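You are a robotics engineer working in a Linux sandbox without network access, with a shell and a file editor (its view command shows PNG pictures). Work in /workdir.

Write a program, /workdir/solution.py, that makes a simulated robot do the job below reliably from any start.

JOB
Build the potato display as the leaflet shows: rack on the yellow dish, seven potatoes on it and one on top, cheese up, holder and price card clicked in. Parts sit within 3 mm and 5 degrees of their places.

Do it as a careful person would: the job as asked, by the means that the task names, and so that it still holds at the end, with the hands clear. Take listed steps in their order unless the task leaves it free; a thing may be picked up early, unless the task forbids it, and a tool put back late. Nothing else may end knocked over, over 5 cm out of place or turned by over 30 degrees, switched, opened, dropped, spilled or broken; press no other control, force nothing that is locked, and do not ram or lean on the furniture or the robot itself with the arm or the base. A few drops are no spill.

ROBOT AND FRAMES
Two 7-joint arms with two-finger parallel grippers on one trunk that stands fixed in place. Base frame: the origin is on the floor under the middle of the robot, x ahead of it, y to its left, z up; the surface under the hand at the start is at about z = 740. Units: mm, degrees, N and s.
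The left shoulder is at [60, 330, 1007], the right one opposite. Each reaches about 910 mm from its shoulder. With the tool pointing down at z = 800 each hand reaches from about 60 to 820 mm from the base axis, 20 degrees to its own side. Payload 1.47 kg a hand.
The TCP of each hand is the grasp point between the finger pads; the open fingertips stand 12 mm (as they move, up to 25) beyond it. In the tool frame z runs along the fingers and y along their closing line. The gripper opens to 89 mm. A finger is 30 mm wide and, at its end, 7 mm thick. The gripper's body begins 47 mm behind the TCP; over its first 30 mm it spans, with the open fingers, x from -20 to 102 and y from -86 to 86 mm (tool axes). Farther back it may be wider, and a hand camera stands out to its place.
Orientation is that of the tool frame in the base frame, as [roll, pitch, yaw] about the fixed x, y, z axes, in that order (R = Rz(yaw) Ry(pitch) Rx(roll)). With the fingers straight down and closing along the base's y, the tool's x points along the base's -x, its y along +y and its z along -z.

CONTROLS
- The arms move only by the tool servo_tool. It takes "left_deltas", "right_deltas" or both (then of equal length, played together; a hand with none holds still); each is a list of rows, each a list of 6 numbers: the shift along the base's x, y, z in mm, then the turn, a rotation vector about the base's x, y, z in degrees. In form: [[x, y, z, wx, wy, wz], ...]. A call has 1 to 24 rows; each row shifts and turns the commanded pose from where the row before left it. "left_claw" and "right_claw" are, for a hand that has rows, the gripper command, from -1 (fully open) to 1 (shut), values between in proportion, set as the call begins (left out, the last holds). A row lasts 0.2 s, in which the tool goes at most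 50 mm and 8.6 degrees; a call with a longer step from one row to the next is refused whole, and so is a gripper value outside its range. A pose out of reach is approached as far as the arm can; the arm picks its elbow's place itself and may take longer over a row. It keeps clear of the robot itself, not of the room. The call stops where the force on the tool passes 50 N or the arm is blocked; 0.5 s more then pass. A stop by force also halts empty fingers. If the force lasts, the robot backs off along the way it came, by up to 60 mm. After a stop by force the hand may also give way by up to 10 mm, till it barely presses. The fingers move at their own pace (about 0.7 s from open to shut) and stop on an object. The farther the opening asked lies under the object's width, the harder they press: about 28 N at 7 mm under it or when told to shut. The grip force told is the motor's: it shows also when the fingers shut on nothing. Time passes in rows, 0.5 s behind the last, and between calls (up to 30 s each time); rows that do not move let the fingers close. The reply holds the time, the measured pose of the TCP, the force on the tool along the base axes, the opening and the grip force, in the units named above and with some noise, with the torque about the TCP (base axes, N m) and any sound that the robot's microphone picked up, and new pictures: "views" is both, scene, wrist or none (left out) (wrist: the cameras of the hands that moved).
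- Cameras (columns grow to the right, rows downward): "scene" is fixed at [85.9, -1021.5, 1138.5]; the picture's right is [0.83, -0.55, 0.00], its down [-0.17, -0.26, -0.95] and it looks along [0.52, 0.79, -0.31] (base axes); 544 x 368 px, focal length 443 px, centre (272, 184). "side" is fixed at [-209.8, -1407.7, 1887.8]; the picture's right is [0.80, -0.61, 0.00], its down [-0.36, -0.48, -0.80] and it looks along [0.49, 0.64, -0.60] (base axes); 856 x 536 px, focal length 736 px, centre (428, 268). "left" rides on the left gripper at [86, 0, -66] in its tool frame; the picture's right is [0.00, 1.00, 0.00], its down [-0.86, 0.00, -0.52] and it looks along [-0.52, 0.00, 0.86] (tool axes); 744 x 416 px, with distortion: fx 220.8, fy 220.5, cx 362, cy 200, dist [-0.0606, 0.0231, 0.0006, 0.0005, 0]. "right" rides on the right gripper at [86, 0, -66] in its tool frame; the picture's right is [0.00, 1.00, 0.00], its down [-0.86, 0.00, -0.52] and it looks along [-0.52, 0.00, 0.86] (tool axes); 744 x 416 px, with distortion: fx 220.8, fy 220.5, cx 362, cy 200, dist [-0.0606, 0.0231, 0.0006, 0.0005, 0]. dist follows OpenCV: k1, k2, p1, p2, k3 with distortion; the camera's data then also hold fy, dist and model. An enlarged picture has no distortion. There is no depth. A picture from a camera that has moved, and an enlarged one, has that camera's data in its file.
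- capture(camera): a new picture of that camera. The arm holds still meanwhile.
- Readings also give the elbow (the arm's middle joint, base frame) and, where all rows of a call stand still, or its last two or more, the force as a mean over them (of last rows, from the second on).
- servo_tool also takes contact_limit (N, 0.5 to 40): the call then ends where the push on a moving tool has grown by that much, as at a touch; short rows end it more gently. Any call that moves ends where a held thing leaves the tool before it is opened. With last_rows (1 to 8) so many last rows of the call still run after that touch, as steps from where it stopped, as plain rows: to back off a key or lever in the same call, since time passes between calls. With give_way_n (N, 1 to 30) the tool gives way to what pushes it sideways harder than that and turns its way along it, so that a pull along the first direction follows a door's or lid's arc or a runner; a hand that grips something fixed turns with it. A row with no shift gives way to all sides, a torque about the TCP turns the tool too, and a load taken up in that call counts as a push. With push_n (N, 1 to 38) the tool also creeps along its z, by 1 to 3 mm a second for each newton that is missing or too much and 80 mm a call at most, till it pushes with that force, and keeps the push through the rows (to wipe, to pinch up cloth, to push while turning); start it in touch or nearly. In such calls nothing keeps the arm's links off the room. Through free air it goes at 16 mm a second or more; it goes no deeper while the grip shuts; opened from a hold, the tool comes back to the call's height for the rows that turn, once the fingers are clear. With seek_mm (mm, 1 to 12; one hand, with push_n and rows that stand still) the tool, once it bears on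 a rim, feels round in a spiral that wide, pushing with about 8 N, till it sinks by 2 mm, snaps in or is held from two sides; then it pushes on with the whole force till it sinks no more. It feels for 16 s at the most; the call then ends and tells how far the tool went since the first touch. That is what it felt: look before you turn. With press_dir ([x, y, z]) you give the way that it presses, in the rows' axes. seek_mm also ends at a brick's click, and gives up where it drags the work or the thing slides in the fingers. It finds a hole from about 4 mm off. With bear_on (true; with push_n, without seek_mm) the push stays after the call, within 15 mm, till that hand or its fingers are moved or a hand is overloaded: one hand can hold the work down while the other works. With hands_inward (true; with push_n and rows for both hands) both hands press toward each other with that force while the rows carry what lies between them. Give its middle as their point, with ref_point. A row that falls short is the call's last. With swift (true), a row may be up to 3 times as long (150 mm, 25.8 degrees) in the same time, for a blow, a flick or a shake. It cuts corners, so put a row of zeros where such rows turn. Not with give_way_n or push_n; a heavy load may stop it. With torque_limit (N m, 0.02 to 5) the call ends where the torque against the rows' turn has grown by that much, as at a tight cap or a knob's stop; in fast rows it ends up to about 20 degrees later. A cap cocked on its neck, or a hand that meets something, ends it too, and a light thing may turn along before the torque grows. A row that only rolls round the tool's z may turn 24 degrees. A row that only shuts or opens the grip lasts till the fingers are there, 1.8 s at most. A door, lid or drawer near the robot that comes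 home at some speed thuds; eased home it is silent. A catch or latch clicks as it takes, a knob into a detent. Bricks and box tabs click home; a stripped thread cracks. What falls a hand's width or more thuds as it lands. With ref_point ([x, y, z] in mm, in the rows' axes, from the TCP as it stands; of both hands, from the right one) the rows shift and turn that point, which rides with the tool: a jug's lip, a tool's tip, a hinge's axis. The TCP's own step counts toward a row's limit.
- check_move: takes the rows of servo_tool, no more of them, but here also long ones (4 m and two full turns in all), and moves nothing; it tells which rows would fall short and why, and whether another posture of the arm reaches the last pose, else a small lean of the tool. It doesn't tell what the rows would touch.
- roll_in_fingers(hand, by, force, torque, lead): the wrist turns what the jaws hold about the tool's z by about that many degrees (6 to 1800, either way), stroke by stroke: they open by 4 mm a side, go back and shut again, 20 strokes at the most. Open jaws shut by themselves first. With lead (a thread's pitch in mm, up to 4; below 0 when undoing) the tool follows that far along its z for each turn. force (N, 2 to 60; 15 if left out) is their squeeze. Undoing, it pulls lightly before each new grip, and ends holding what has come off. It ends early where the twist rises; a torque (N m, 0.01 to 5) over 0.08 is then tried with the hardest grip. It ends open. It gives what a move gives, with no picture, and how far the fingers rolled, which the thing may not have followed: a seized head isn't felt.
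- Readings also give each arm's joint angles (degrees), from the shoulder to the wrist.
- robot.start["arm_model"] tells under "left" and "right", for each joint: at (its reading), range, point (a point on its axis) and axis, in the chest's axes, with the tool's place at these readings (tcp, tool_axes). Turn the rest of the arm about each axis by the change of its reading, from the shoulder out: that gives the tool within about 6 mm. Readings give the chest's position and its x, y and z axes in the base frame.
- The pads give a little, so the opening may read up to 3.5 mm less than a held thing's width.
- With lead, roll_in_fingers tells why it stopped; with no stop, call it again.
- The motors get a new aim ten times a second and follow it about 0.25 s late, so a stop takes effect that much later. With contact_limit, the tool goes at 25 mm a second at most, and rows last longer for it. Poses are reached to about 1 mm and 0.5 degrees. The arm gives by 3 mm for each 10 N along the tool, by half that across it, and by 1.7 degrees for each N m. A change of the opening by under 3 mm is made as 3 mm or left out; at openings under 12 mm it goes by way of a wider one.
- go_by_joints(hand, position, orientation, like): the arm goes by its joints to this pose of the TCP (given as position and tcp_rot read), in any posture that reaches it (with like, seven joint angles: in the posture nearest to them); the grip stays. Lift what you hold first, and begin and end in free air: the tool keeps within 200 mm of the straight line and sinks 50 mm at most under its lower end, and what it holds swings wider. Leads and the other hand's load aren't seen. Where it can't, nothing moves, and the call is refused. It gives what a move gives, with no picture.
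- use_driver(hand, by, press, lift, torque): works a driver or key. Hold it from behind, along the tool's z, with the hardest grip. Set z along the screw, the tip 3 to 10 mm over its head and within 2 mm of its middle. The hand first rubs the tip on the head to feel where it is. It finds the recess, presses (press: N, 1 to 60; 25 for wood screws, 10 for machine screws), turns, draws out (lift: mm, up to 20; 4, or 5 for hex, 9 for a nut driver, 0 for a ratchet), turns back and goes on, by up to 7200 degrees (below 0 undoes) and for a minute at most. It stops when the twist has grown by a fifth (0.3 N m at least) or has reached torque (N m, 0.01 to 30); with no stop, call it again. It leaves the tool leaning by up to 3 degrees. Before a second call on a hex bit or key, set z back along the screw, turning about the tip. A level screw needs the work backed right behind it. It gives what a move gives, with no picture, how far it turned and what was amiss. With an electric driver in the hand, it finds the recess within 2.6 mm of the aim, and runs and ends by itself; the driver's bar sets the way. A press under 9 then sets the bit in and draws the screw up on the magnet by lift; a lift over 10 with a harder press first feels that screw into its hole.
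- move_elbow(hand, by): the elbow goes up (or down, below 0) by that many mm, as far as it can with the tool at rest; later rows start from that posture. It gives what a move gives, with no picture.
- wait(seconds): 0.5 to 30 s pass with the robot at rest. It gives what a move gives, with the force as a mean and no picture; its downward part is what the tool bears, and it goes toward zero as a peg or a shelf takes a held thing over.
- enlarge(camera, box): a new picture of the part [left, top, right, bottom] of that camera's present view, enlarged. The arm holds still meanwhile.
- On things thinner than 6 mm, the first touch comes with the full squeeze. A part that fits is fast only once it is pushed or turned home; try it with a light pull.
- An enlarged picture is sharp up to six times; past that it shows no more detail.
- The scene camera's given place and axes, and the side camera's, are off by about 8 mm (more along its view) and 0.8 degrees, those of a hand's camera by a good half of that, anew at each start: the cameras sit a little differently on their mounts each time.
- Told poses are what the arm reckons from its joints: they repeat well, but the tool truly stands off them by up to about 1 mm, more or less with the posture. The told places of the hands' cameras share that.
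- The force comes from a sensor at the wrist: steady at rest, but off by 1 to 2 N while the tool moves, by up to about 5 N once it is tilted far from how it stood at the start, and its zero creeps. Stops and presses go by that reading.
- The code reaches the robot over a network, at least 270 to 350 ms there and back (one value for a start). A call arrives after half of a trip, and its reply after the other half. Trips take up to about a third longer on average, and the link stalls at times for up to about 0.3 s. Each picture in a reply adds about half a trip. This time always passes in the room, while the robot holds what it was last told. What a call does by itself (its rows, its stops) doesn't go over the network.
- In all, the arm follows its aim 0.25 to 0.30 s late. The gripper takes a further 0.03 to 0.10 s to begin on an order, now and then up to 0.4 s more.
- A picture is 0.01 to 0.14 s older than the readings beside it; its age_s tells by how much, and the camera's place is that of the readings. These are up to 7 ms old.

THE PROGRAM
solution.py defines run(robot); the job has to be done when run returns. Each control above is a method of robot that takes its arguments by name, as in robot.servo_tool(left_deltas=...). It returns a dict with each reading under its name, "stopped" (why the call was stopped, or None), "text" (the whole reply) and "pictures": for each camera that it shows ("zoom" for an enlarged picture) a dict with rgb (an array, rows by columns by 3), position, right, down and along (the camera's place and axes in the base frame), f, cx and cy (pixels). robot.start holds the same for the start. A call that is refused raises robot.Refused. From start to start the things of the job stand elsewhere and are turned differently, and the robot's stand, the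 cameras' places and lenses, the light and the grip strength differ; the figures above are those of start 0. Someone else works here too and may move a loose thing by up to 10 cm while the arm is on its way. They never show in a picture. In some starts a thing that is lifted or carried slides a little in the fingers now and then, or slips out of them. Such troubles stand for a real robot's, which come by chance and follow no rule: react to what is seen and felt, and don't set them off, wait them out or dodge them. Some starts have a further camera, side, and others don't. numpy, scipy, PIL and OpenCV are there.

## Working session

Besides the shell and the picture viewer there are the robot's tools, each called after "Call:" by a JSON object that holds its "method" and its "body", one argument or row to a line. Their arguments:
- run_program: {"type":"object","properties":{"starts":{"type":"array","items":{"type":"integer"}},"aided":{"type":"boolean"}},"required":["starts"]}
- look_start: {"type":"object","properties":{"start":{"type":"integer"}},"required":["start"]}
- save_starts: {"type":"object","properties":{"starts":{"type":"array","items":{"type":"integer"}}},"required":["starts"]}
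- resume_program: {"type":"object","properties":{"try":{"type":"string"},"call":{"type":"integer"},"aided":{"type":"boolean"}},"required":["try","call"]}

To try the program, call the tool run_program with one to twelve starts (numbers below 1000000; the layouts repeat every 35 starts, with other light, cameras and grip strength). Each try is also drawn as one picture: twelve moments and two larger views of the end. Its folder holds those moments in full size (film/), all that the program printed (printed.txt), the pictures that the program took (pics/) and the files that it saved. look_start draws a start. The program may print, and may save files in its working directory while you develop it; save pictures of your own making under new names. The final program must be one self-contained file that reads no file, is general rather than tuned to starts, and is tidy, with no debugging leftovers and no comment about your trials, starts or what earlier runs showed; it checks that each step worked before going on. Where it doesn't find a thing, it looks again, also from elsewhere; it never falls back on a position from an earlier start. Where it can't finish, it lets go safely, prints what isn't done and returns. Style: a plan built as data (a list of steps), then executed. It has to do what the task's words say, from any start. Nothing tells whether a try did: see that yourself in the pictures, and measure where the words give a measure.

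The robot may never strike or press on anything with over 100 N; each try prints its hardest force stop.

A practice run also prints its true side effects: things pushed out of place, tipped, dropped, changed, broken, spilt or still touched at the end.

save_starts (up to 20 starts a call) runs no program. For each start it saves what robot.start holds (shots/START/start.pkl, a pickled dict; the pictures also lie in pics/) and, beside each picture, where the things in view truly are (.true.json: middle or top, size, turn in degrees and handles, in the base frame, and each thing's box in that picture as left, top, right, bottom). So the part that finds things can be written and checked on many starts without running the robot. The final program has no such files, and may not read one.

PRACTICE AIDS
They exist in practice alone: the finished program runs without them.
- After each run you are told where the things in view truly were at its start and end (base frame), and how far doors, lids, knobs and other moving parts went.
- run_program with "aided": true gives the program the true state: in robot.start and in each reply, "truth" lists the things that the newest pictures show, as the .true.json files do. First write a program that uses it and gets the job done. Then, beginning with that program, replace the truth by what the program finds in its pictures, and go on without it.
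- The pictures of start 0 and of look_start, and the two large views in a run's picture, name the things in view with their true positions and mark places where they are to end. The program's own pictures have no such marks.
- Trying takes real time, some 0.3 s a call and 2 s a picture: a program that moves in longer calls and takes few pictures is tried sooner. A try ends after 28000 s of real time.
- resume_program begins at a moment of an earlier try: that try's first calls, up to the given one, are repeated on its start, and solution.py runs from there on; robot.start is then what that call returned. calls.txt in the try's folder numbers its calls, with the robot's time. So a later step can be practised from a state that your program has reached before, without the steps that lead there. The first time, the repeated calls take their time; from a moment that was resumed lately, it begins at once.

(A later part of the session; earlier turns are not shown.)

Call:
{"method": "run_program", "body": {
  "starts": [70,78,81,83,86,89,72,73],
  "aided": true
}}

```text
start 70: the program ran to its end; ended at 1086 s after 732 calls; force stops 0; side effects: none; picture: runs/023_start70/film.png
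truly, at the start (base frame, mm): square yellow dish middle [575.0, -186.0, 776.0], turned -93.0 degrees; potato rack middle [471.0, -529.0, 765.0], turned -11.0 degrees; cheese potato middle [476.0, 61.0, 764.0], turned -179.0 degrees; cheese potato middle [479.0, 146.0, 764.0], turned 174.0 degrees; cheese potato middle [480.0, 229.0, 764.0], turned -1.0 degrees; cheese potato middle [574.0, 57.0, 764.0], turned 178.0 degrees; cheese potato middle [575.0, 140.0, 764.0], turned -6.0 degrees; cheese potato middle [580.0, 229.0, 764.0], turned -177.0 degrees; cheese potato middle [670.0, 50.0, 764.0], turned 2.0 degrees; cheese potato middle [675.0, 139.0, 764.0], turned 176.0 degrees; card holder middle [769.0, -467.0, 811.0], turned -55.0 degrees; cheese potato price card middle [836.0, -561.0, 781.0], turned -55.0 degrees; dark baking tray middle [576.0, 141.0, 746.0], turned -92.0 degrees; uncapped kale pouch middle [557.0, 400.0, 806.0], turned -87.0 degrees; uncapped kale pouch middle [627.0, 400.0, 806.0], turned -92.0 degrees; uncapped kale pouch middle [697.0, 400.0, 806.0], turned -89.0 degrees
truly, at the end (base frame, mm): square yellow dish middle [575.0, -186.0, 776.0], turned -93.0 degrees; potato rack middle [575.0, -186.0, 820.0], turned -93.0 degrees; cheese potato middle [641.0, -236.0, 835.0], turned -93.0 degrees; cheese potato middle [645.0, -141.0, 835.0], turned -93.0 degrees; cheese potato middle [577.0, -108.0, 835.0], turned -93.0 degrees; cheese potato middle [570.0, -262.0, 835.0], turned -93.0 degrees; cheese potato middle [573.0, -186.0, 835.0], turned -93.0 degrees; cheese potato middle [506.0, -133.0, 835.0], turned -93.0 degrees; cheese potato middle [500.0, -230.0, 835.0], turned -93.0 degrees; cheese potato middle [574.0, -185.0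, 874.0], turned -94.0 degrees; card holder middle [683.0, -192.0, 881.0], turned -93.0 degrees; cheese potato price card middle [684.0, -192.0, 969.0], turned -93.0 degrees; uncapped kale pouch middle [557.0, 400.0, 806.0], turned -87.0 degrees; uncapped carrot pouch middle [557.0, 520.0, 806.0], turned -93.0 degrees; uncapped kale pouch middle [627.0, 400.0, 806.0], turned -92.0 degrees; uncapped carrot pouch middle [627.0, 520.0, 806.0], turned -88.0 degrees
truly, parts that move: pizza box inner wall turns from 90 (shut) to 0 (open) degrees: 0 at the start, 0 to 0 on the way, 0 at the end; pizza box wall top turns from 90 (shut) to 0 (open) degrees: -0 at the start, -0 to -0 on the way, -0 at the end; pizza box right front ear turns from 90 (shut) to 0 (open) degrees: -0 at the start, -0 to -0 on the way, -0 at the end; pizza box left front ear turns from 90 (shut) to 0 (open) degrees: -0 at the start, -0 to -0 on the way, -0 at the end
right potato on the rack: the potato is not where it was
The potato display is built.

start 78: the program ran to its end; ended at 1252 s after 787 calls; force stops 3, the hardest at 68 N; side effects: none; picture: runs/023_start78/film.png
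truly, at the start (base frame, mm): square yellow dish middle [598.0, -212.0, 776.0], turned -90.0 degrees; potato rack middle [537.0, -542.0, 765.0], turned -104.0 degrees; cheese potato middle [443.0, 9.0, 764.0], turned -171.0 degrees; cheese potato middle [434.0, 94.0, 764.0], turned -178.0 degrees; cheese potato middle [422.0, 176.0, 764.0], turned 7.0 degrees; cheese potato middle [541.0, 20.0, 764.0], turned -174.0 degrees; cheese potato middle [529.0, 102.0, 764.0], turned 2.0 degrees; cheese potato middle [521.0, 191.0, 764.0], turned -169.0 degrees; cheese potato middle [636.0, 27.0, 764.0], turned 10.0 degrees; cheese potato middle [628.0, 116.0, 764.0], turned -176.0 degrees; card holder middle [792.0, -497.0, 811.0], turned -98.0 degrees; cheese potato price card middle [776.0, -611.0, 781.0], turned -98.0 degrees; dark baking tray middle [530.0, 103.0, 746.0], turned -84.0 degrees; uncapped kale pouch middle [557.0, 350.0, 806.0], turned -87.0 degrees; uncapped kale pouch middle [627.0, 350.0, 806.0], turned -92.0 degrees; uncapped kale pouch middle [697.0, 350.0, 806.0], turned -89.0 degrees
truly, at the end (base frame, mm): square yellow dish middle [598.0, -212.0, 776.0], turned -90.0 degrees; potato rack middle [597.0, -211.0, 820.0], turned -91.0 degrees; cheese potato middle [480.0, 42.0, 765.0], turned 180.0 degrees; cheese potato middle [427.0, 89.0, 764.0], turned -167.0 degrees; cheese potato middle [666.0, -163.0, 835.0], turned -90.0 degrees; cheese potato middle [665.0, -259.0, 835.0], turned -91.0 degrees; cheese potato middle [595.0, -287.0, 835.0], turned -91.0 degrees; cheese potato middle [292.0, -61.0, 760.0], turned 175.0 degrees; cheese potato middle [596.0, -210.0, 835.0], turned -90.0 degrees; cheese potato middle [383.0, -35.0, 760.0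], turned 168.0 degrees; card holder middle [794.0, -496.0, 811.0], turned -98.0 degrees; cheese potato price card middle [777.0, -610.0, 781.0], turned -99.0 degrees; uncapped kale pouch middle [557.0, 350.0, 806.0], turned -87.0 degrees; uncapped carrot pouch middle [557.0, 470.0, 806.0], turned -93.0 degrees; uncapped kale pouch middle [627.0, 350.0, 806.0], turned -92.0 degrees; uncapped carrot pouch middle [627.0, 470.0, 806.0], turned -88.0 degrees
truly, parts that move: pizza box inner wall turns from 90 (shut) to 0 (open) degrees: 0 at the start, 0 to 0 on the way, 0 at the end; pizza box wall top turns from 90 (shut) to 0 (open) degrees: -0 at the start, -0 to -0 on the way, -0 at the end; pizza box front wall turns from 90 (shut) to 0 (open) degrees: -0 at the start, -0 to -0 on the way, -0 at the end; pizza box left front ear turns from 90 (shut) to 0 (open) degrees: -0 at the start, -0 to -0 on the way, -0 at the end
back right potato on the rack: the right hand was stopped
left potato on the rack: the left hand cannot get to where it should
left potato on the rack: the left hand was stopped
left potato on the rack: the right hand was stopped
left potato on the rack: the potato is not where it was
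left potato on the rack: the right hand was stopped
left potato on the rack: the right hand was stopped
Not done: left potato on the rack; front right potato on the rack; front left potato on the rack; back right potato still in place; back left potato still in place; right potato still in place; middle potato still in place; left potato still in place; front right potato still in place; potato on top; block still within reach; holder clicked in; price card clicked in

start 81: the program ran to its end; ended at 1153 s after 793 calls; force stops 0; side effects: none; picture: runs/023_start81/film.png
truly, at the start (base frame, mm): square yellow dish middle [579.0, -114.0, 776.0], turned -85.0 degrees; potato rack middle [507.0, -452.0, 765.0], turned -56.0 degrees; cheese potato middle [507.0, 120.0, 764.0], turned -176.0 degrees; cheese potato middle [506.0, 206.0, 764.0], turned 177.0 degrees; cheese potato middle [503.0, 288.0, 764.0], turned 2.0 degrees; cheese potato middle [605.0, 121.0, 764.0], turned -179.0 degrees; cheese potato middle [602.0, 203.0, 764.0], turned -3.0 degrees; cheese potato middle [603.0, 293.0, 764.0], turned -174.0 degrees; cheese potato middle [701.0, 118.0, 764.0], turned 5.0 degrees; cheese potato middle [702.0, 208.0, 764.0], turned 179.0 degrees; card holder middle [823.0, -383.0, 811.0], turned -63.0 degrees; cheese potato price card middle [876.0, -485.0, 781.0], turned -63.0 degrees; dark baking tray middle [603.0, 205.0, 746.0], turned -89.0 degrees; uncapped kale pouch middle [557.0, 450.0, 806.0], turned -87.0 degrees; uncapped kale pouch middle [627.0, 450.0, 806.0], turned -92.0 degrees; uncapped kale pouch middle [697.0, 450.0, 806.0], turned -89.0 degrees
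truly, at the end (base frame, mm): square yellow dish middle [579.0, -114.0, 776.0], turned -85.0 degrees; potato rack middle [578.0, -114.0, 820.0], turned -85.0 degrees; cheese potato middle [650.0, -156.0, 835.0], turned -85.0 degrees; cheese potato middle [642.0, -59.0, 835.0], turned -85.0 degrees; cheese potato middle [576.0, -113.0, 835.0], turned -85.0 degrees; cheese potato middle [583.0, -189.0, 835.0], turned -85.0 degrees; cheese potato middle [570.0, -37.0, 835.0], turned -85.0 degrees; cheese potato middle [503.0, -72.0, 835.0], turned -85.0 degrees; cheese potato middle [511.0, -168.0, 835.0], turned -85.0 degrees; cheese potato middle [577.0, -113.0, 874.0], turned -85.0 degrees; card holder middle [685.0, -104.0, 881.0], turned -85.0 degrees; cheese potato price card middle [685.0, -103.0, 969.0], turned -85.0 degrees; uncapped kale pouch middle [557.0, 450.0, 806.0], turned -87.0 degrees; uncapped carrot pouch middle [557.0, 570.0, 806.0], turned -93.0 degrees; uncapped kale pouch middle [627.0, 450.0, 806.0], turned -92.0 degrees; uncapped carrot pouch middle [627.0, 570.0, 806.0], turned -88.0 degrees
truly, parts that move: pizza box inner wall turns from 90 (shut) to 0 (open) degrees: 0 at the start, 0 to 0 on the way, 0 at the end; pizza box left front ear turns from 90 (shut) to 0 (open) degrees: -0 at the start, -0 to -0 on the way, -0 at the end
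The potato display is built.

start 83: the program ran to its end; ended at 1259 s after 858 calls; force stops 0; side effects: none; picture: runs/023_start83/film.png
truly, at the start (base frame, mm): square yellow dish middle [631.0, -143.0, 776.0], turned 88.0 degrees; potato rack middle [519.0, -437.0, 765.0], turned -3.0 degrees; cheese potato middle [516.0, 73.0, 764.0], turned -174.0 degrees; cheese potato middle [512.0, 159.0, 764.0], turned 179.0 degrees; cheese potato middle [506.0, 242.0, 764.0], turned 4.0 degrees; cheese potato middle [614.0, 78.0, 764.0], turned -177.0 degrees; cheese potato middle [608.0, 160.0, 764.0], turned -1.0 degrees; cheese potato middle [606.0, 250.0, 764.0], turned -172.0 degrees; cheese potato middle [710.0, 79.0, 764.0], turned 7.0 degrees; cheese potato middle [708.0, 168.0, 764.0], turned -179.0 degrees; card holder middle [796.0, -363.0, 811.0], turned -95.0 degrees; cheese potato price card middle [788.0, -478.0, 781.0], turned -95.0 degrees; uncapped kale pouch middle [557.0, 400.0, 806.0], turned -87.0 degrees; dark baking tray middle [609.0, 162.0, 746.0], turned -87.0 degrees; uncapped kale pouch middle [627.0, 400.0, 806.0], turned -92.0 degrees; uncapped kale pouch middle [697.0, 400.0, 806.0], turned -89.0 degrees
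truly, at the end (base frame, mm): square yellow dish middle [631.0, -143.0, 776.0], turned 88.0 degrees; potato rack middle [632.0, -142.0, 820.0], turned -92.0 degrees; cheese potato middle [698.0, -191.0, 835.0], turned -92.0 degrees; cheese potato middle [701.0, -95.0, 835.0], turned -92.0 degrees; cheese potato middle [630.0, -141.0, 835.0], turned -92.0 degrees; cheese potato middle [628.0, -218.0, 835.0], turned -92.0 degrees; cheese potato middle [633.0, -65.0, 835.0], turned -92.0 degrees; cheese potato middle [562.0, -91.0, 835.0], turned -92.0 degrees; cheese potato middle [559.0, -188.0, 835.0], turned -92.0 degrees; cheese potato middle [630.0, -141.0, 874.0], turned -92.0 degrees; card holder middle [740.0, -146.0, 881.0], turned -92.0 degrees; cheese potato price card middle [740.0, -146.0, 969.0], turned -92.0 degrees; uncapped kale pouch middle [557.0, 400.0, 806.0], turned -87.0 degrees; uncapped carrot pouch middle [557.0, 520.0, 806.0], turned -93.0 degrees; uncapped kale pouch middle [627.0, 400.0, 806.0], turned -92.0 degrees; uncapped carrot pouch middle [627.0, 520.0, 806.0], turned -88.0 degrees
truly, parts that move: pizza box inner wall turns from 90 (shut) to 0 (open) degrees: 0 at the start, 0 to 0 on the way, 0 at the end
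The potato display is built.

start 86: the program ran to its end; ended at 964 s after 661 calls; force stops 0; side effects: none; picture: runs/023_start86/film.png
truly, at the start (base frame, mm): square yellow dish middle [529.0, -212.0, 776.0], turned 167.0 degrees; potato rack middle [512.0, -542.0, 765.0], turned -73.0 degrees; cheese potato middle [434.0, 68.0, 764.0], turned 175.0 degrees; cheese potato middle [446.0, 153.0, 764.0], turned 168.0 degrees; cheese potato middle [455.0, 236.0, 764.0], turned -7.0 degrees; cheese potato middle [532.0, 55.0, 764.0], turned 172.0 degrees; cheese potato middle [540.0, 138.0, 764.0], turned -12.0 degrees; cheese potato middle [554.0, 226.0, 764.0], turned 177.0 degrees; cheese potato middle [627.0, 39.0, 764.0], turned -4.0 degrees; cheese potato middle [640.0, 128.0, 764.0], turned 170.0 degrees; card holder middle [821.0, -385.0, 811.0], turned -68.0 degrees; cheese potato price card middle [865.0, -492.0, 781.0], turned -68.0 degrees; dark baking tray middle [542.0, 139.0, 746.0], turned -98.0 degrees; uncapped kale pouch middle [557.0, 400.0, 806.0], turned -87.0 degrees; uncapped kale pouch middle [627.0, 400.0, 806.0], turned -92.0 degrees; uncapped kale pouch middle [697.0, 400.0, 806.0], turned -89.0 degrees
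truly, at the end (base frame, mm): square yellow dish middle [529.0, -212.0, 776.0], turned 167.0 degrees; potato rack middle [529.0, -212.0, 820.0], turned -103.0 degrees; cheese potato middle [585.0, -273.0, 835.0], turned -103.0 degrees; cheese potato middle [511.0, -286.0, 835.0], turned -103.0 degrees; cheese potato middle [448.0, -243.0, 835.0], turned -103.0 degrees; cheese potato middle [607.0, -180.0, 835.0], turned -103.0 degrees; cheese potato middle [528.0, -211.0, 835.0], turned -103.0 degrees; cheese potato middle [528.0, -211.0, 874.0], turned -104.0 degrees; cheese potato middle [544.0, -135.0, 835.0], turned -103.0 degrees; cheese potato middle [470.0, -148.0, 835.0], turned -103.0 degrees; card holder middle [634.0, -237.0, 881.0], turned -103.0 degrees; cheese potato price card middle [635.0, -237.0, 969.0], turned -103.0 degrees; uncapped kale pouch middle [557.0, 400.0, 806.0], turned -87.0 degrees; uncapped carrot pouch middle [557.0, 520.0, 806.0], turned -93.0 degrees; uncapped kale pouch middle [627.0, 400.0, 806.0], turned -92.0 degrees; uncapped carrot pouch middle [627.0, 520.0, 806.0], turned -88.0 degrees
truly, parts that move: pizza box inner wall turns from 90 (shut) to 0 (open) degrees: 0 at the start, 0 to 0 on the way, 0 at the end
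The potato display is built.

start 89: the program ran to its end; ended at 1049 s after 719 calls; force stops 0; side effects: none; picture: runs/023_start89/film.png
truly, at the start (base frame, mm): square yellow dish middle [608.0, -155.0, 776.0], turned -92.0 degrees; potato rack middle [486.0, -489.0, 765.0], turned -80.0 degrees; cheese potato middle [451.0, 84.0, 764.0], turned -175.0 degrees; cheese potato middle [449.0, 170.0, 764.0], turned 178.0 degrees; cheese potato middle [445.0, 252.0, 764.0], turned 3.0 degrees; cheese potato middle [549.0, 86.0, 764.0], turned -178.0 degrees; cheese potato middle [545.0, 169.0, 764.0], turned -2.0 degrees; cheese potato middle [544.0, 258.0, 764.0], turned -173.0 degrees; cheese potato middle [645.0, 86.0, 764.0], turned 6.0 degrees; cheese potato middle [645.0, 175.0, 764.0], turned 180.0 degrees; card holder middle [718.0, -402.0, 811.0], turned -89.0 degrees; cheese potato price card middle [722.0, -517.0, 781.0], turned -89.0 degrees; uncapped kale pouch middle [557.0, 400.0, 806.0], turned -87.0 degrees; uncapped kale pouch middle [627.0, 400.0, 806.0], turned -92.0 degrees; dark baking tray middle [546.0, 171.0, 746.0], turned -88.0 degrees; uncapped carrot pouch middle [557.0, 520.0, 806.0], turned -93.0 degrees
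truly, at the end (base frame, mm): square yellow dish middle [608.0, -155.0, 776.0], turned -92.0 degrees; potato rack middle [608.0, -155.0, 820.0], turned -92.0 degrees; cheese potato middle [674.0, -204.0, 835.0], turned -92.0 degrees; cheese potato middle [678.0, -108.0, 835.0], turned -92.0 degrees; cheese potato middle [608.0, -77.0, 835.0], turned -93.0 degrees; cheese potato middle [603.0, -231.0, 835.0], turned -92.0 degrees; cheese potato middle [606.0, -153.0, 835.0], turned -92.0 degrees; cheese potato middle [538.0, -104.0, 835.0], turned -92.0 degrees; cheese potato middle [534.0, -200.0, 835.0], turned -92.0 degrees; cheese potato middle [606.0, -154.0, 874.0], turned -92.0 degrees; card holder middle [715.0, -159.0, 881.0], turned -92.0 degrees; cheese potato price card middle [714.0, -158.0, 969.0], turned -92.0 degrees; uncapped kale pouch middle [557.0, 400.0, 806.0], turned -87.0 degrees; uncapped carrot pouch middle [557.0, 520.0, 806.0], turned -93.0 degrees; uncapped kale pouch middle [627.0, 400.0, 806.0], turned -92.0 degrees; uncapped carrot pouch middle [627.0, 520.0, 806.0], turned -88.0 degrees
truly, parts that move: pizza box left front ear turns from 90 (shut) to 0 (open) degrees: -0 at the start, -0 to -0 on the way, -0 at the end
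The potato display is built.

start 72: the program ran to its end; ended at 2261 s after 1585 calls; force stops 0; side effects: none; picture: runs/023_start72/film.png
truly, at the start (base frame, mm): square yellow dish middle [684.0, -232.0, 776.0], turned -93.0 degrees; potato rack middle [586.0, -554.0, 765.0], turned 159.0 degrees; cheese potato middle [521.0, -10.0, 764.0], turned -178.0 degrees; cheese potato middle [523.0, 76.0, 764.0], turned 175.0 degrees; cheese potato middle [522.0, 159.0, 764.0], turned 0.0 degrees; cheese potato middle [620.0, -11.0, 764.0], turned 179.0 degrees; cheese potato middle [619.0, 72.0, 764.0], turned -5.0 degrees; cheese potato middle [622.0, 161.0, 764.0], turned -176.0 degrees; cheese potato middle [716.0, -16.0, 764.0], turned 3.0 degrees; cheese potato middle [719.0, 73.0, 764.0], turned 177.0 degrees; card holder middle [857.0, -487.0, 811.0], turned -102.0 degrees; cheese potato price card middle [834.0, -599.0, 781.0], turned -102.0 degrees; uncapped kale pouch middle [607.0, 350.0, 806.0], turned -87.0 degrees; dark baking tray middle [620.0, 73.0, 746.0], turned -91.0 degrees; uncapped kale pouch middle [677.0, 350.0, 806.0], turned -92.0 degrees; uncapped carrot pouch middle [607.0, 470.0, 806.0], turned -93.0 degrees
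truly, at the end (base frame, mm): square yellow dish middle [682.0, -230.0, 776.0], turned -93.0 degrees; potato rack middle [681.0, -230.0, 820.0], turned -93.0 degrees; cheese potato middle [747.0, -281.0, 835.0], turned -93.0 degrees; cheese potato middle [752.0, -184.0, 835.0], turned -93.0 degrees; cheese potato middle [680.0, -229.0, 835.0], turned -93.0 degrees; cheese potato middle [675.0, -306.0, 835.0], turned -93.0 degrees; cheese potato middle [607.0, -274.0, 835.0], turned -93.0 degrees; cheese potato middle [613.0, -178.0, 835.0], turned -93.0 degrees; cheese potato middle [684.0, -152.0, 835.0], turned -93.0 degrees; cheese potato middle [393.0, 120.0, 760.0], turned -175.0 degrees; card holder middle [865.0, -487.0, 811.0], turned -102.0 degrees; cheese potato price card middle [840.0, -599.0, 781.0], turned -102.0 degrees; uncapped kale pouch middle [607.0, 350.0, 806.0], turned -87.0 degrees; uncapped carrot pouch middle [607.0, 470.0, 806.0], turned -93.0 degrees; uncapped kale pouch middle [677.0, 350.0, 806.0], turned -92.0 degrees; uncapped carrot pouch middle [677.0, 470.0, 806.0], turned -88.0 degrees
truly, parts that move: pizza box inner wall turns from 90 (shut) to 0 (open) degrees: 0 at the start, 0 to 0 on the way, 0 at the end; pizza box wall top turns from 90 (shut) to 0 (open) degrees: -0 at the start, -0 to -0 on the way, -0 at the end; pizza box left front ear turns from 90 (shut) to 0 (open) degrees: -0 at the start, -0 to -0 on the way, -0 at the end; pizza box front wall turns from 90 (shut) to 0 (open) degrees: -0 at the start, -0 to -0 on the way, -0 at the end; pizza box right front ear turns from 90 (shut) to 0 (open) degrees: -0 at the start, -0 to -0 on the way, -0 at the end; pizza box right side turns from 90 (shut) to 0 (open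) degrees: 0 at the start, 0 to 0 on the way, 0 at the end
middle potato on the rack: the potato is not where it was
left potato on the rack: the right hand was stopped
front left potato on the rack: the right hand was stopped
potato on top: the right hand cannot get to where it should
potato on top: the right hand cannot get to where it should
potato on top: the right hand cannot get to where it should
potato on top: the right hand cannot get to where it should
potato on top: the right hand cannot get to where it should
potato on top: the right hand cannot get to where it should
Not done: potato on top; block still within reach; holder clicked in; price card clicked in

start 73: the program ran to its end; ended at 1395 s after 923 calls; force stops 0; side effects: none; picture: runs/023_start73/film.png
truly, at the start (base frame, mm): square yellow dish middle [627.0, -176.0, 776.0], turned -91.0 degrees; potato rack middle [606.0, -517.0, 765.0], turned -112.0 degrees; cheese potato middle [484.0, 57.0, 764.0], turned -177.0 degrees; cheese potato middle [484.0, 143.0, 764.0], turned 176.0 degrees; cheese potato middle [481.0, 225.0, 764.0], turned 1.0 degrees; cheese potato middle [582.0, 57.0, 764.0], turned -180.0 degrees; cheese potato middle [579.0, 140.0, 764.0], turned -4.0 degrees; cheese potato middle [581.0, 229.0, 764.0], turned -175.0 degrees; cheese potato middle [678.0, 54.0, 764.0], turned 4.0 degrees; cheese potato middle [679.0, 143.0, 764.0], turned 178.0 degrees; card holder middle [873.0, -411.0, 811.0], turned -104.0 degrees; cheese potato price card middle [847.0, -523.0, 781.0], turned -104.0 degrees; dark baking tray middle [580.0, 141.0, 746.0], turned -90.0 degrees
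truly, at the end (base frame, mm): square yellow dish middle [627.0, -176.0, 776.0], turned -91.0 degrees; potato rack middle [627.0, -177.0, 820.0], turned -91.0 degrees; cheese potato middle [694.0, -224.0, 835.0], turned -91.0 degrees; cheese potato middle [696.0, -128.0, 835.0], turned -91.0 degrees; cheese potato middle [625.0, -177.0, 835.0], turned -91.0 degrees; cheese potato middle [624.0, -253.0, 835.0], turned -90.0 degrees; cheese potato middle [626.0, -99.0, 835.0], turned -91.0 degrees; cheese potato middle [555.0, -223.0, 835.0], turned -90.0 degrees; cheese potato middle [626.0, -176.0, 874.0], turned -91.0 degrees; cheese potato middle [556.0, -127.0, 835.0], turned -90.0 degrees; card holder middle [735.0, -178.0, 881.0], turned -90.0 degrees; cheese potato price card middle [947.0, -431.0, 741.0], turned -13.0 degrees; uncapped kale pouch middle [607.0, 400.0, 806.0], turned -87.0 degrees; uncapped carrot pouch middle [607.0, 520.0, 806.0], turned -93.0 degrees; uncapped kale pouch middle [677.0, 400.0, 806.0], turned -92.0 degrees; uncapped carrot pouch middle [677.0, 520.0, 806.0], turned -88.0 degrees
truly, parts that move: pizza box inner wall turns from 90 (shut) to 0 (open) degrees: 0 at the start, 0 to 0 on the way, 0 at the end; pizza box wall top turns from 90 (shut) to 0 (open) degrees: -0 at the start, -0 to -0 on the way, -0 at the end; pizza box front wall turns from 90 (shut) to 0 (open) degrees: -0 at the start, -0 to -0 on the way, -0 at the end; pizza box left front ear turns from 90 (shut) to 0 (open) degrees: -0 at the start, -0 to -0 on the way, -0 at the end
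back left potato on the rack: the potato is not where it was
front right potato on the rack: the left hand was stopped
price card clicked in: the right hand was stopped
price card clicked in: the card is not seen in the block
price card clicked in: the fingers did not close on the card
price card clicked in: the card is not seen in the block
price card clicked in: the fingers did not close on the card
price card clicked in: the fingers did not close on the card
Not done: price card clicked in
```

```bash
cd /workdir/runs/023_start78; grep -n -E "ACT|DONE|GRIP|TROUBLE|!" log.txt | cut -c1-260 | sed -n 1,80p
```

```text
1:ACT left camera calibrated #0 0s R [83, -22, -51, 122, -18, 73, -141] [91, -412, 1291]
9:DONE left camera calibrated #29 49s
10:ACT right camera calibrated #29 49s R [26, -31, -31, 125, -15, 72, 0] [-28, -402, 1282]
18:DONE right camera calibrated #58 93s
21:DONE dish within reach #68 107s
22:ACT rack on the dish #68 107s R [3, -1, 11, 108, -3, 62, 15] [108, -317, 1300]
32:ACT rack on the dish #106 162s R [10, -1, 4, 109, -3, 62, 16] [107, -318, 1301]
41:ACT rack on the dish #138 206s R [10, 0, 5, 108, -3, 63, 15] [108, -317, 1300]
50:DONE rack on the dish #166 244s
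52:ACT block within reach #172 253s R [-2, 4, -20, 114, 20, 36, -35] [128, -350, 1296]
56:DONE block within reach #186 277s
57:ACT back right potato on the rack #186 277s R [28, -11, -44, 127, 2, 32, -19] [59, -371, 1302]
59:    GRIP (442.4 5.1 784.3 yaw -170.5 tilt 0.2) right (180, 0, 65)
61:    ! #202 setpotato 307s r [442.1, 9.0, 913.2] [0.0, -0.2, 0.0] 38.2 [41, 11, 0, 113, 0, 56, 32] stopped in row 6 (right hand): the held thing left the tool; the commanded pose is now the measured one
62:  TROUBLE #202 ['x', 'setpotato'] the right hand was stopped
66:ACT back right potato on the rack #216 324s R [26, -1, -12, 108, -3, 63, 15] [108, -318, 1301]
104:    GRIP (539.8 16.2 784.2 yaw -173.6 tilt 0.2) right (180, 0, 65)
113:DONE back right potato on the rack #363 583s
114:ACT back left potato on the rack #363 583s R [-16, -1, 30, 108, -3, 63, 15] [108, -316, 1301]
116:    GRIP (422.7 176.6 783.9 yaw 7.4 tilt 0.4) right (0, 0, 65)
125:DONE back left potato on the rack #404 644s
126:ACT right potato on the rack #404 644s R [-19, 0, 33, 108, -3, 63, 16] [109, -316, 1300]
128:    GRIP (529.9 102.0 783.9 yaw 2.4 tilt 0.7) right (0, 0, 65)
137:DONE right potato on the rack #445 707s
138:ACT middle potato on the rack #445 707s R [-19, -1, 33, 109, -2, 62, 15] [106, -316, 1301]
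140:    GRIP (636.5 27.6 785.1 yaw 10.4 tilt 0.2) right (180, 0, 65)
149:DONE middle potato on the rack #487 772s
150:ACT left potato on the rack #487 772s R [1, 0, 13, 108, -3, 63, 15] [109, -317, 1300]
152:    GRIP (520.8 187.7 784.0 yaw -168.6 tilt 0.4) left (0, 0, 65)
155:    GRIP (627.8 113.0 784.5 yaw -175.6 tilt 0.1) left (0, 0, 65)
157:ACT left potato on the rack #559 895s R [-8, -25, -5, 125, 0, 70, -13] [-18, -324, 1294]
159:    GRIP (626.1 119.0 784.3 yaw 166.4 tilt 0.2) left (180, 20, 65)
161:    ! #578 moveaside 924s l [626.0, 121.3, 898.1] [-0.4, 0.3, 0.3] 38.6 [22, 18, -2, 114, -4, 29, 10] stopped in row 6 (left hand): the held thing left the tool; the commanded pose is now the measured one
162:  TROUBLE #578 ['x', 'setpotato', 'fetchpotato', 'moveaside'] the left hand was stopped
163:ACT left potato on the rack #587 936s R [-8, -25, -5, 125, 0, 70, -13] [-18, -324, 1294]
165:    GRIP (643.9 120.9 784.6 yaw 162.4 tilt 0.0) left (180, 20, 65)
171:    GRIP (432.8 91.4 784.3 yaw -177.3 tilt 0.1) right (270, 0, 82)
173:    ! #637 moveaside 1010s r [336.2, -44.6, 840.8] [-1.8, -0.2, 4.1] 66.3 [21, -2, 25, 143, 2, 39, -46] stops so far: 1, the hardest at 50 N | stopped in row 3 (right hand): the force on the tool passed its limit at 50 N (the readings are from after the st
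174:  TROUBLE #637 ['x', 'setpotato', 'fetchpotato', 'moveaside'] the right hand was stopped
175:    ! #638 recover 1011s l [400.7, 400.3, 1080.5] [-0.1, 0.0, 0.5] 88.9 [25, -39, -27, 131, -18, 75, 5] stops so far: 1, the hardest at 50 N
176:    ! #639 recover 1012s l [400.7, 400.3, 1080.5] [-0.1, -0.1, 0.1] 88.9 [25, -39, -27, 131, -18, 75, 5] stops so far: 1, the hardest at 50 N
177:    ! #640 recover 1013s l [400.7, 400.3, 1080.5] [0.1, -0.1, 0.3] 88.9 [25, -39, -27, 131, -18, 75, 5] stops so far: 1, the hardest at 50 N
178:    ! #641 recover 1015s l [400.7, 400.3, 1080.5] [-0.2, -0.1, 0.0] 88.9 [25, -39, -27, 131, -18, 75, 5] stops so far: 1, the hardest at 50 N
179:    ! #642 recover 1016s r [336.0, -45.0, 840.6] [-0.5, -0.2, 2.5] 66.3 [21, -3, 25, 143, 2, 38, -46] stops so far: 1, the hardest at 50 N
180:    ! #643 recover 1018s r [335.7, -45.2, 933.7] [-0.2, 0.2, -1.3] 66.3 [22, -14, 23, 136, 6, 56, -50] stops so far: 1, the hardest at 50 N
181:    ! #644 recover 1019s r [434.0, 94.5, 933.4] [-0.4, 0.2, -1.1] 66.3 [27, 21, 26, 97, -10, 63, -38] stops so far: 1, the hardest at 50 N
182:    ! #645 recover 1021s r [433.2, 94.3, 817.9] [0.1, 0.3, -1.4] 66.3 [28, 30, 23, 104, -15, 48, -35] stops so far: 1, the hardest at 50 N
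183:    ! #646 recover 1025s r [433.5, 94.6, 777.7] [-0.2, 0.4, -1.2] 66.3 [29, 34, 22, 105, -18, 43, -33] stops so far: 1, the hardest at 50 N
184:    ! #647 recover 1027s r [433.6, 94.5, 777.9] [-0.1, 0.1, -0.1] 81.1 [29, 34, 22, 105, -18, 43, -33] stops so far: 1, the hardest at 50 N
185:    ! #648 recover 1028s r [433.2, 94.4, 807.6] [-0.2, 0.0, -0.5] 81.1 [28, 31, 23, 105, -16, 47, -34] stops so far: 1, the hardest at 50 N
186:    ! #649 recover 1031s r [433.5, 94.4, 933.3] [-0.3, 0.1, -0.4] 81.1 [26, 21, 26, 97, -10, 63, -38] stops so far: 1, the hardest at 50 N
187:    ! #650 recover 1032s r [433.3, 94.6, 933.8] [-0.1, 0.1, -0.3] 88.9 [26, 21, 26, 97, -10, 64, -38] stops so far: 1, the hardest at 50 N
188:ACT left potato on the rack #650 1032s R [26, 21, 26, 97, -10, 64, -38] [185, -242, 1263]
189:    ! #651 fetchpotato 1036s r [440.6, -420.0, 1079.0] [-0.6, -0.3, -0.6] 88.9 [-10, -25, -4, 126, 1, 70, -14] stops so far: 1, the hardest at 50 N
190:    ! #652 fetchpotato 1039s l [499.6, 148.9, 1028.1] [0.5, 0.5, 0.2] 88.9 [29, -19, -3, 136, -24, 37, 43] stops so far: 1, the hardest at 50 N
191:    ! #653 fetchpotato 1040s l [499.6, 148.9, 1028.3] [0.0, 0.1, 0.6] 88.9 [29, -19, -3, 136, -24, 36, 43] stops so far: 1, the hardest at 50 N
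192:    ! #655 fetchpotato 1042s l [499.6, 148.9, 1028.4] [0.0, 0.2, 0.1] 88.9 [29, -19, -3, 136, -24, 36, 43] stops so far: 1, the hardest at 50 N
194:    ! #657 fetchpotato 1044s l [499.6, 148.9, 1028.4] [-0.1, 0.1, 0.4] 88.9 [29, -19, -3, 136, -24, 36, 43] stops so far: 1, the hardest at 50 N
196:    ! #659 fetchpotato 1045s l [499.6, 148.9, 1028.4] [0.1, 0.1, 0.1] 88.9 [29, -19, -3, 136, -24, 36, 43] stops so far: 1, the hardest at 50 N
198:    ! #661 fetchpotato 1048s l [499.6, 148.9, 1028.4] [-0.1, 0.1, 0.4] 88.9 [29, -19, -3, 136, -24, 36, 43] stops so far: 1, the hardest at 50 N
200:    GRIP (464.4 49.5 783.4 yaw 177.6 tilt 13.8) right (315, 0, 80)
201:    ! #663 takepotato 1051s l [399.3, 400.6, 1079.6] [-0.3, 0.2, 0.3] 88.9 [25, -40, -27, 131, -18, 75, 5] stops so far: 1, the hardest at 50 N
202:    ! #664 takepotato 1055s r [465.7, 50.4, 933.3] [-0.3, 0.0, -1.0] 80.0 [27, 19, 19, 100, -7, 62, -84] stops so far: 1, the hardest at 50 N
203:    ! #665 takepotato 1057s r [465.9, 50.5, 821.3] [0.1, 0.3, -0.3] 80.0 [28, 27, 17, 107, -11, 47, -82] stops so far: 1, the hardest at 50 N
204:    ! #666 takepotato 1058s r [465.7, 50.5, 821.6] [-0.1, 0.0, -0.5] 80.0 [28, 27, 17, 107, -11, 47, -82] stops so far: 1, the hardest at 50 N
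206:  TROUBLE #667 ['x', 'setpotato', 'fetchpotato', 'takepotato'] the potato is not where it was
207:    ! #668 recover 1060s l [399.7, 400.5, 1079.7] [0.2, 0.2, 0.6] 88.9 [25, -39, -27, 131, -18, 76, 5] stops so far: 1, the hardest at 50 N
208:    ! #669 recover 1062s l [399.7, 400.5, 1079.7] [-0.1, 0.4, 0.5] 88.9 [25, -39, -27, 131, -18, 76, 5] stops so far: 1, the hardest at 50 N
209:    ! #670 recover 1063s l [399.7, 400.5, 1079.7] [0.1, 0.2, 0.6] 88.9 [25, -39, -27, 131, -18, 76, 5] stops so far: 1, the hardest at 50 N
210:    ! #671 recover 1064s l [399.7, 400.5, 1079.7] [0.1, 0.0, 0.5] 88.9 [25, -39, -27, 131, -18, 76, 5] stops so far: 1, the hardest at 50 N
211:    ! #672 recover 1065s r [465.7, 50.5, 821.6] [-0.1, -0.1, -0.1] 80.0 [28, 27, 17, 107, -11, 47, -82] stops so far: 1, the hardest at 50 N
212:    ! #673 recover 1067s r [465.0, 50.1, 851.5] [-0.3, 0.0, -0.4] 80.0 [27, 24, 18, 106, -10, 51, -82] stops so far: 1, the hardest at 50 N
213:    ! #674 recover 1069s r [465.2, 51.0, 934.9] [-0.3, 0.2, -0.3] 80.0 [26, 19, 20, 100, -7, 63, -84] stops so far: 1, the hardest at 50 N
214:    ! #675 recover 1070s r [465.1, 51.0, 934.6] [-0.4, 0.2, -0.2] 88.9 [26, 19, 20, 100, -7, 63, -84] stops so far: 1, the hardest at 50 N
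215:ACT left potato on the rack #675 1070s R [26, 19, 20, 100, -7, 63, -84] [179, -252, 1269]
216:    ! #676 fetchpotato 1075s r [440.0, -419.4, 1081.2] [-0.6, -0.1, -0.5] 88.9 [-10, -26, -3, 125, 1, 70, -14] stops so far: 1, the hardest at 50 N
217:    ! #677 fetchpotato 1078s l [500.0, 150.6, 1028.5] [-0.3, 0.2, 0.2] 88.9 [29, -19, -3, 137, -24, 36, 43] stops so far: 1, the hardest at 50 N
218:    ! #678 fetchpotato 1080s l [499.5, 149.5, 1028.4] [-0.2, 0.2, 0.5] 88.9 [29, -19, -3, 136, -25, 36, 43] stops so far: 1, the hardest at 50 N
219:    ! #680 fetchpotato 1082s l [499.5, 149.6, 1028.4] [0.1, 0.1, 0.6] 88.9 [29, -19, -3, 136, -24, 36, 43] stops so far: 1, the hardest at 50 N
221:    ! #682 fetchpotato 1084s l [499.5, 149.6, 1028.3] [0.0, -0.1, 0.4] 88.9 [29, -19, -3, 136, -24, 36, 43] stops so far: 1, the hardest at 50 N
```

View /workdir/runs/023_start78/film.png

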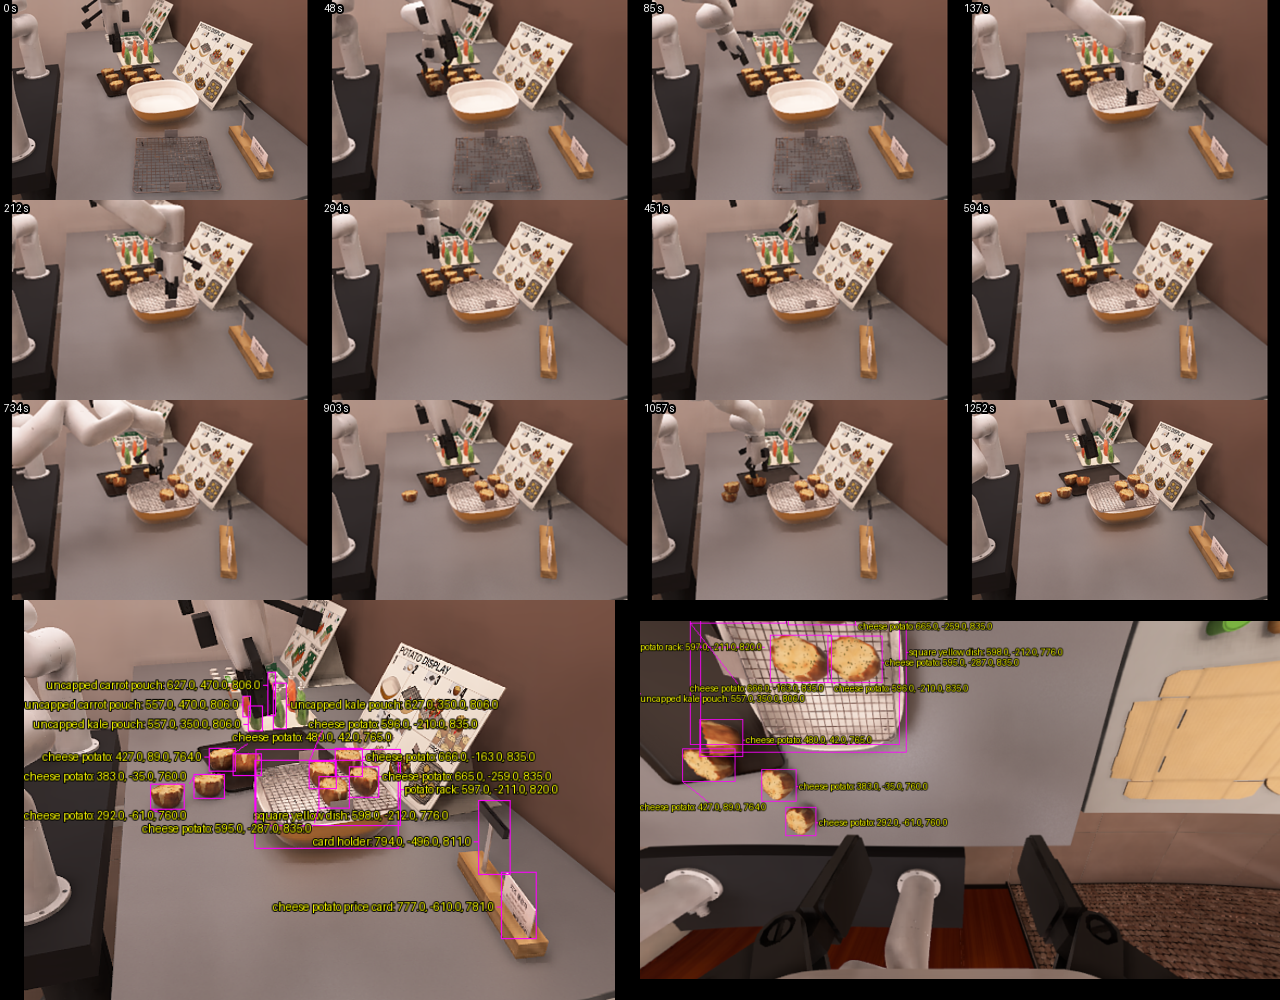

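```bash
cd /workdir/runs/023_start78; sed -n '22,50p' log.txt | grep -E "ACT|OFF|in hand" | cut -c1-150; sed -n '57,106p;150,173p' log.txt | grep -v "stops so far: 1, the hardest at 50 N$" | cut -c1-170; grep -n -E "GRIP|TROUBLE|passed its" log.txt | tail -9 | cut -c1-200
```

```text
ACT rack on the dish #68 107s R [3, -1, 11, 108, -3, 62, 15] [108, -317, 1300]
    in hand rack [0.3, -0.0, -1.4, 0.1, -0.8, 0.1]
    in hand rack [0.2, -0.2, 0.3, -0.3, -0.2, 0.2]
    OFF racksits [-0.1, 1.5, -0.2, -0.2, -0.2, -0.2] False
ACT rack on the dish #106 162s R [10, -1, 4, 109, -3, 62, 16] [107, -318, 1301]
    in hand rack [0.5, -0.2, -1.7, 0.2, -0.8, 0.1]
    in hand rack [-0.2, -0.0, 0.2, -0.2, -0.1, 0.1]
    OFF racksits [-0.7, -1.0, -0.1, -0.1, -0.2, -0.1] False
ACT rack on the dish #138 206s R [10, 0, 5, 108, -3, 63, 15] [108, -317, 1300]
    in hand rack [0.3, 0.1, -1.9, 0.2, -0.7, -0.2]
    in hand rack [-0.1, 0.3, 0.1, -0.1, -0.2, 0.1]
    OFF racksits [-0.3, 0.1, -0.2, -0.1, -0.1, -0.2] True
ACT back right potato on the rack #186 277s R [28, -11, -44, 127, 2, 32, -19] [59, -371, 1302]
    037_fetchpotato_lz see_potato (442.4 5.1 784.3 yaw -170.5 tilt 0.2) 31 T(443 9 764 yaw -171 tilt 0)
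    GRIP (442.4 5.1 784.3 yaw -170.5 tilt 0.2) right (180, 0, 65)
    038_takepotato_rz see_potato (442.8 7.3 784.2 yaw -170.4 tilt 0.0) 34 T(443 9 764 yaw -171 tilt 0)
    ! #202 setpotato 307s r [442.1, 9.0, 913.2] [0.0, -0.2, 0.0] 38.2 [41, 11, 0, 113, 0, 56, 32] stopped in row 6 (right hand): the held thing left the tool; the command
  TROUBLE #202 ['x', 'setpotato'] the right hand was stopped
    039_finddish_rz see_dish (597.9 -210.9 811.1 yaw -90.2 tilt 0.0) 0.86 T(598 -212 776 yaw -90 tilt 0)
    039_finddish_rz see_rack (597.9 -210.6 814.9 yaw -90.4 tilt 0.2) 0.93 T(597 -211 820 yaw -91 tilt 0)
    040_potatosits_rz see_potato None 0 T(462 38 765 yaw 177 tilt 42)
ACT back right potato on the rack #216 324s R [26, -1, -12, 108, -3, 63, 15] [108, -318, 1301]
    041_finddish_rz see_dish (598.1 -210.9 811.2 yaw -90.2 tilt 0.0) 0.85 T(598 -212 776 yaw -90 tilt 0)
    042_fetchpotato_rz see_potato None 0 T(462 38 765 yaw 177 tilt 42)
    043_fetchpotato_rz see_potato None 0 T(462 38 765 yaw 177 tilt 42)
    044_fetchpotato_rz see_potato None 0 T(462 38 765 yaw 177 tilt 42)
    045_fetchpotato_rz see_potato None 0 T(462 38 765 yaw 177 tilt 42)
    046_fetchpotato_rz see_potato None 0 T(462 38 765 yaw 177 tilt 42)
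    047_fallenpotato_rz see_potato None 0 T(462 38 765 yaw 177 tilt 42)
    048_fallenpotato_rz see_potato None 0 T(462 38 765 yaw 177 tilt 42)
    049_fallenpotato_rz see_potato None 0 T(462 38 765 yaw 177 tilt 42)
    050_fallenpotato_rz see_potato None 0 T(462 38 765 yaw 177 tilt 42)
    051_fallenpotato_rz see_potato None 0 T(462 38 765 yaw 177 tilt 42)
    052_fallenpotato_rz see_potato None 0 T(462 38 765 yaw 177 tilt 42)
    053_fallenpotato_rz see_potato None 0 T(462 38 765 yaw 177 tilt 42)
    054_fallenpotato_rz see_potato None 0 T(462 38 765 yaw 177 tilt 42)
    055_fallenpotato_rz see_potato None 0 T(462 38 765 yaw 177 tilt 42)
    056_fallenpotato_rz see_potato None 0 T(462 38 765 yaw 177 tilt 42)
    057_fallenpotato_rz see_potato None 0 T(462 38 765 yaw 177 tilt 42)
    058_fallenpotato_rz see_potato None 0 T(462 38 765 yaw 177 tilt 42)
    059_fallenpotato_rz see_potato None 0 T(462 38 765 yaw 177 tilt 42)
    060_fallenpotato_rz see_potato None 0 T(462 38 765 yaw 177 tilt 42)
    061_fallenpotato_rz see_potato None 0 T(462 38 765 yaw 177 tilt 42)
    062_fallenpotato_rz see_potato None 0 T(462 38 765 yaw 177 tilt 42)
    joints #282 446s right [-14, -26, 0, 126, 3, 70, -15] [438.7, -416.7, 1079.2] None
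    063_fallenpotato_rz see_potato None 0 T(462 38 765 yaw 177 tilt 42)
    064_fallenpotato_rz see_potato None 0 T(462 38 765 yaw 177 tilt 42)
    065_fallenpotato_rz see_potato None 0 T(462 38 765 yaw 177 tilt 42)
    066_fallenpotato_rz see_potato None 0 T(462 38 765 yaw 177 tilt 42)
    067_fallenpotato_rz see_potato None 0 T(462 38 765 yaw 177 tilt 42)
    068_fallenpotato_rz see_potato None 0 T(462 38 765 yaw 177 tilt 42)
    069_fallenpotato_rz see_potato None 0 T(462 38 765 yaw 177 tilt 42)
    070_fallenpotato_rz see_potato None 0 T(462 38 765 yaw 177 tilt 42)
    071_fallenpotato_rz see_potato None 0 T(462 38 765 yaw 177 tilt 42)
    072_fallenpotato_rz see_potato None 0 T(462 38 765 yaw 177 tilt 42)
    073_fallenpotato_rz see_potato None 0 T(462 38 765 yaw 177 tilt 42)
    074_fallenpotato_rz see_potato None 0 T(462 38 765 yaw 177 tilt 42)
    joints #323 525s right [-14, -25, 0, 125, 2, 70, -15] [442.1, -418.1, 1080.1] None
    076_fetchpotato_lz see_potato (539.8 16.2 784.2 yaw -173.6 tilt 0.2) 37 T(541 20 764 yaw -174 tilt 0)
    GRIP (539.8 16.2 784.2 yaw -173.6 tilt 0.2) right (180, 0, 65)
    077_takepotato_rz see_potato (540.2 18.2 784.2 yaw -173.4 tilt 0.0) 34 T(541 20 764 yaw -174 tilt 0)
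    078_setpotato_rw see_rack (597.8 -210.5 814.9 yaw -90.5 tilt 0.2) 0.86 T(597 -211 820 yaw -91 tilt 0)
ACT left potato on the rack #487 772s R [1, 0, 13, 108, -3, 63, 15] [109, -317, 1300]
    104_fetchpotato_lz see_potato (520.8 187.7 784.0 yaw -168.6 tilt 0.4) 39 T(521 191 764 yaw -169 tilt 0)
    GRIP (520.8 187.7 784.0 yaw -168.6 tilt 0.4) left (0, 0, 65)
    105_takepotato_lz see_potato (520.6 187.8 784.8 yaw -168.4 tilt 0.5) 36 T(521 191 764 yaw -169 tilt 0)
    107_fetchpotato_lz see_potato (627.8 113.0 784.5 yaw -175.6 tilt 0.1) 39 T(628 116 764 yaw -176 tilt 0)
    GRIP (627.8 113.0 784.5 yaw -175.6 tilt 0.1) left (0, 0, 65)
    108_takepotato_lz see_potato (627.5 113.3 784.9 yaw -175.4 tilt 0.5) 36 T(628 116 764 yaw -176 tilt 0)
ACT left potato on the rack #559 895s R [-8, -25, -5, 125, 0, 70, -13] [-18, -324, 1294]
    110_fetchpotato_lz see_potato (626.1 119.0 784.3 yaw 166.4 tilt 0.2) 39 T(627 122 764 yaw 166 tilt 0)
    GRIP (626.1 119.0 784.3 yaw 166.4 tilt 0.2) left (180, 20, 65)
    111_takepotato_lz see_potato (625.6 119.8 784.7 yaw 166.4 tilt 0.1) 39 T(627 122 764 yaw 166 tilt 0)
    ! #578 moveaside 924s l [626.0, 121.3, 898.1] [-0.4, 0.3, 0.3] 38.6 [22, 18, -2, 114, -4, 29, 10] stopped in row 6 (left hand): the held thing left the tool; the comm
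  TROUBLE #578 ['x', 'setpotato', 'fetchpotato', 'moveaside'] the left hand was stopped
ACT left potato on the rack #587 936s R [-8, -25, -5, 125, 0, 70, -13] [-18, -324, 1294]
    113_fetchpotato_lz see_potato (643.9 120.9 784.6 yaw 162.4 tilt 0.0) 39 T(645 124 764 yaw 163 tilt 0)
    GRIP (643.9 120.9 784.6 yaw 162.4 tilt 0.0) left (180, 20, 65)
    114_takepotato_lz see_potato (643.6 121.9 784.7 yaw 162.5 tilt 0.2) 39 T(645 124 764 yaw 163 tilt 0)
    116_fetchpotato_lz see_potato None 0 T(462 38 765 yaw 177 tilt 42)
    117_fetchpotato_lz see_potato None 0 T(462 38 765 yaw 177 tilt 42)
    118_fetchpotato_lz see_potato (432.8 91.4 784.3 yaw -177.3 tilt 0.1) 39 T(434 94 764 yaw -177 tilt 0)
    119_fetchpotato_lz see_potato (464.5 49.1 782.9 yaw 177.8 tilt 9.4) 17 T(462 38 765 yaw 177 tilt 42)
    GRIP (432.8 91.4 784.3 yaw -177.3 tilt 0.1) right (270, 0, 82)
    120_takepotato_rz see_potato (433.1 93.0 784.3 yaw -177.3 tilt 0.1) 35 T(434 94 764 yaw -177 tilt 0)
    ! #637 moveaside 1010s r [336.2, -44.6, 840.8] [-1.8, -0.2, 4.1] 66.3 [21, -2, 25, 143, 2, 39, -46] stops so far: 1, the hardest at 50 N | stopped in row 3 (right han
174:  TROUBLE #637 ['x', 'setpotato', 'fetchpotato', 'moveaside'] the right hand was stopped
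200:    GRIP (464.4 49.5 783.4 yaw 177.6 tilt 13.8) right (315, 0, 80)
206:  TROUBLE #667 ['x', 'setpotato', 'fetchpotato', 'takepotato'] the potato is not where it was
227:    GRIP (429.4 90.2 784.2 yaw -175.1 tilt 0.1) right (270, 0, 82)
244:    ! #704 moveaside 1116s r [344.8, -39.3, 814.6] [0.1, 0.5, -1.5] 65.5 [19, 3, 26, 143, -3, 33, -42] stops so far: 2, the hardest at 68 N | stopped in row 2 (right hand): the force on the tool p
245:  TROUBLE #704 ['x', 'setpotato', 'fetchpotato', 'moveaside'] the right hand was stopped
271:    GRIP (433.0 89.2 784.3 yaw -167.2 tilt 0.1) right (270, 0, 82)
287:    ! #745 moveaside 1182s r [333.6, -45.3, 803.6] [-0.5, 0.3, 0.4] 66.3 [20, 3, 26, 145, -3, 32, -41] stops so far: 3, the hardest at 68 N | stopped in row 3 (right hand): the force on the tool p
288:  TROUBLE #745 ['x', 'setpotato', 'fetchpotato', 'moveaside'] the right hand was stopped
```

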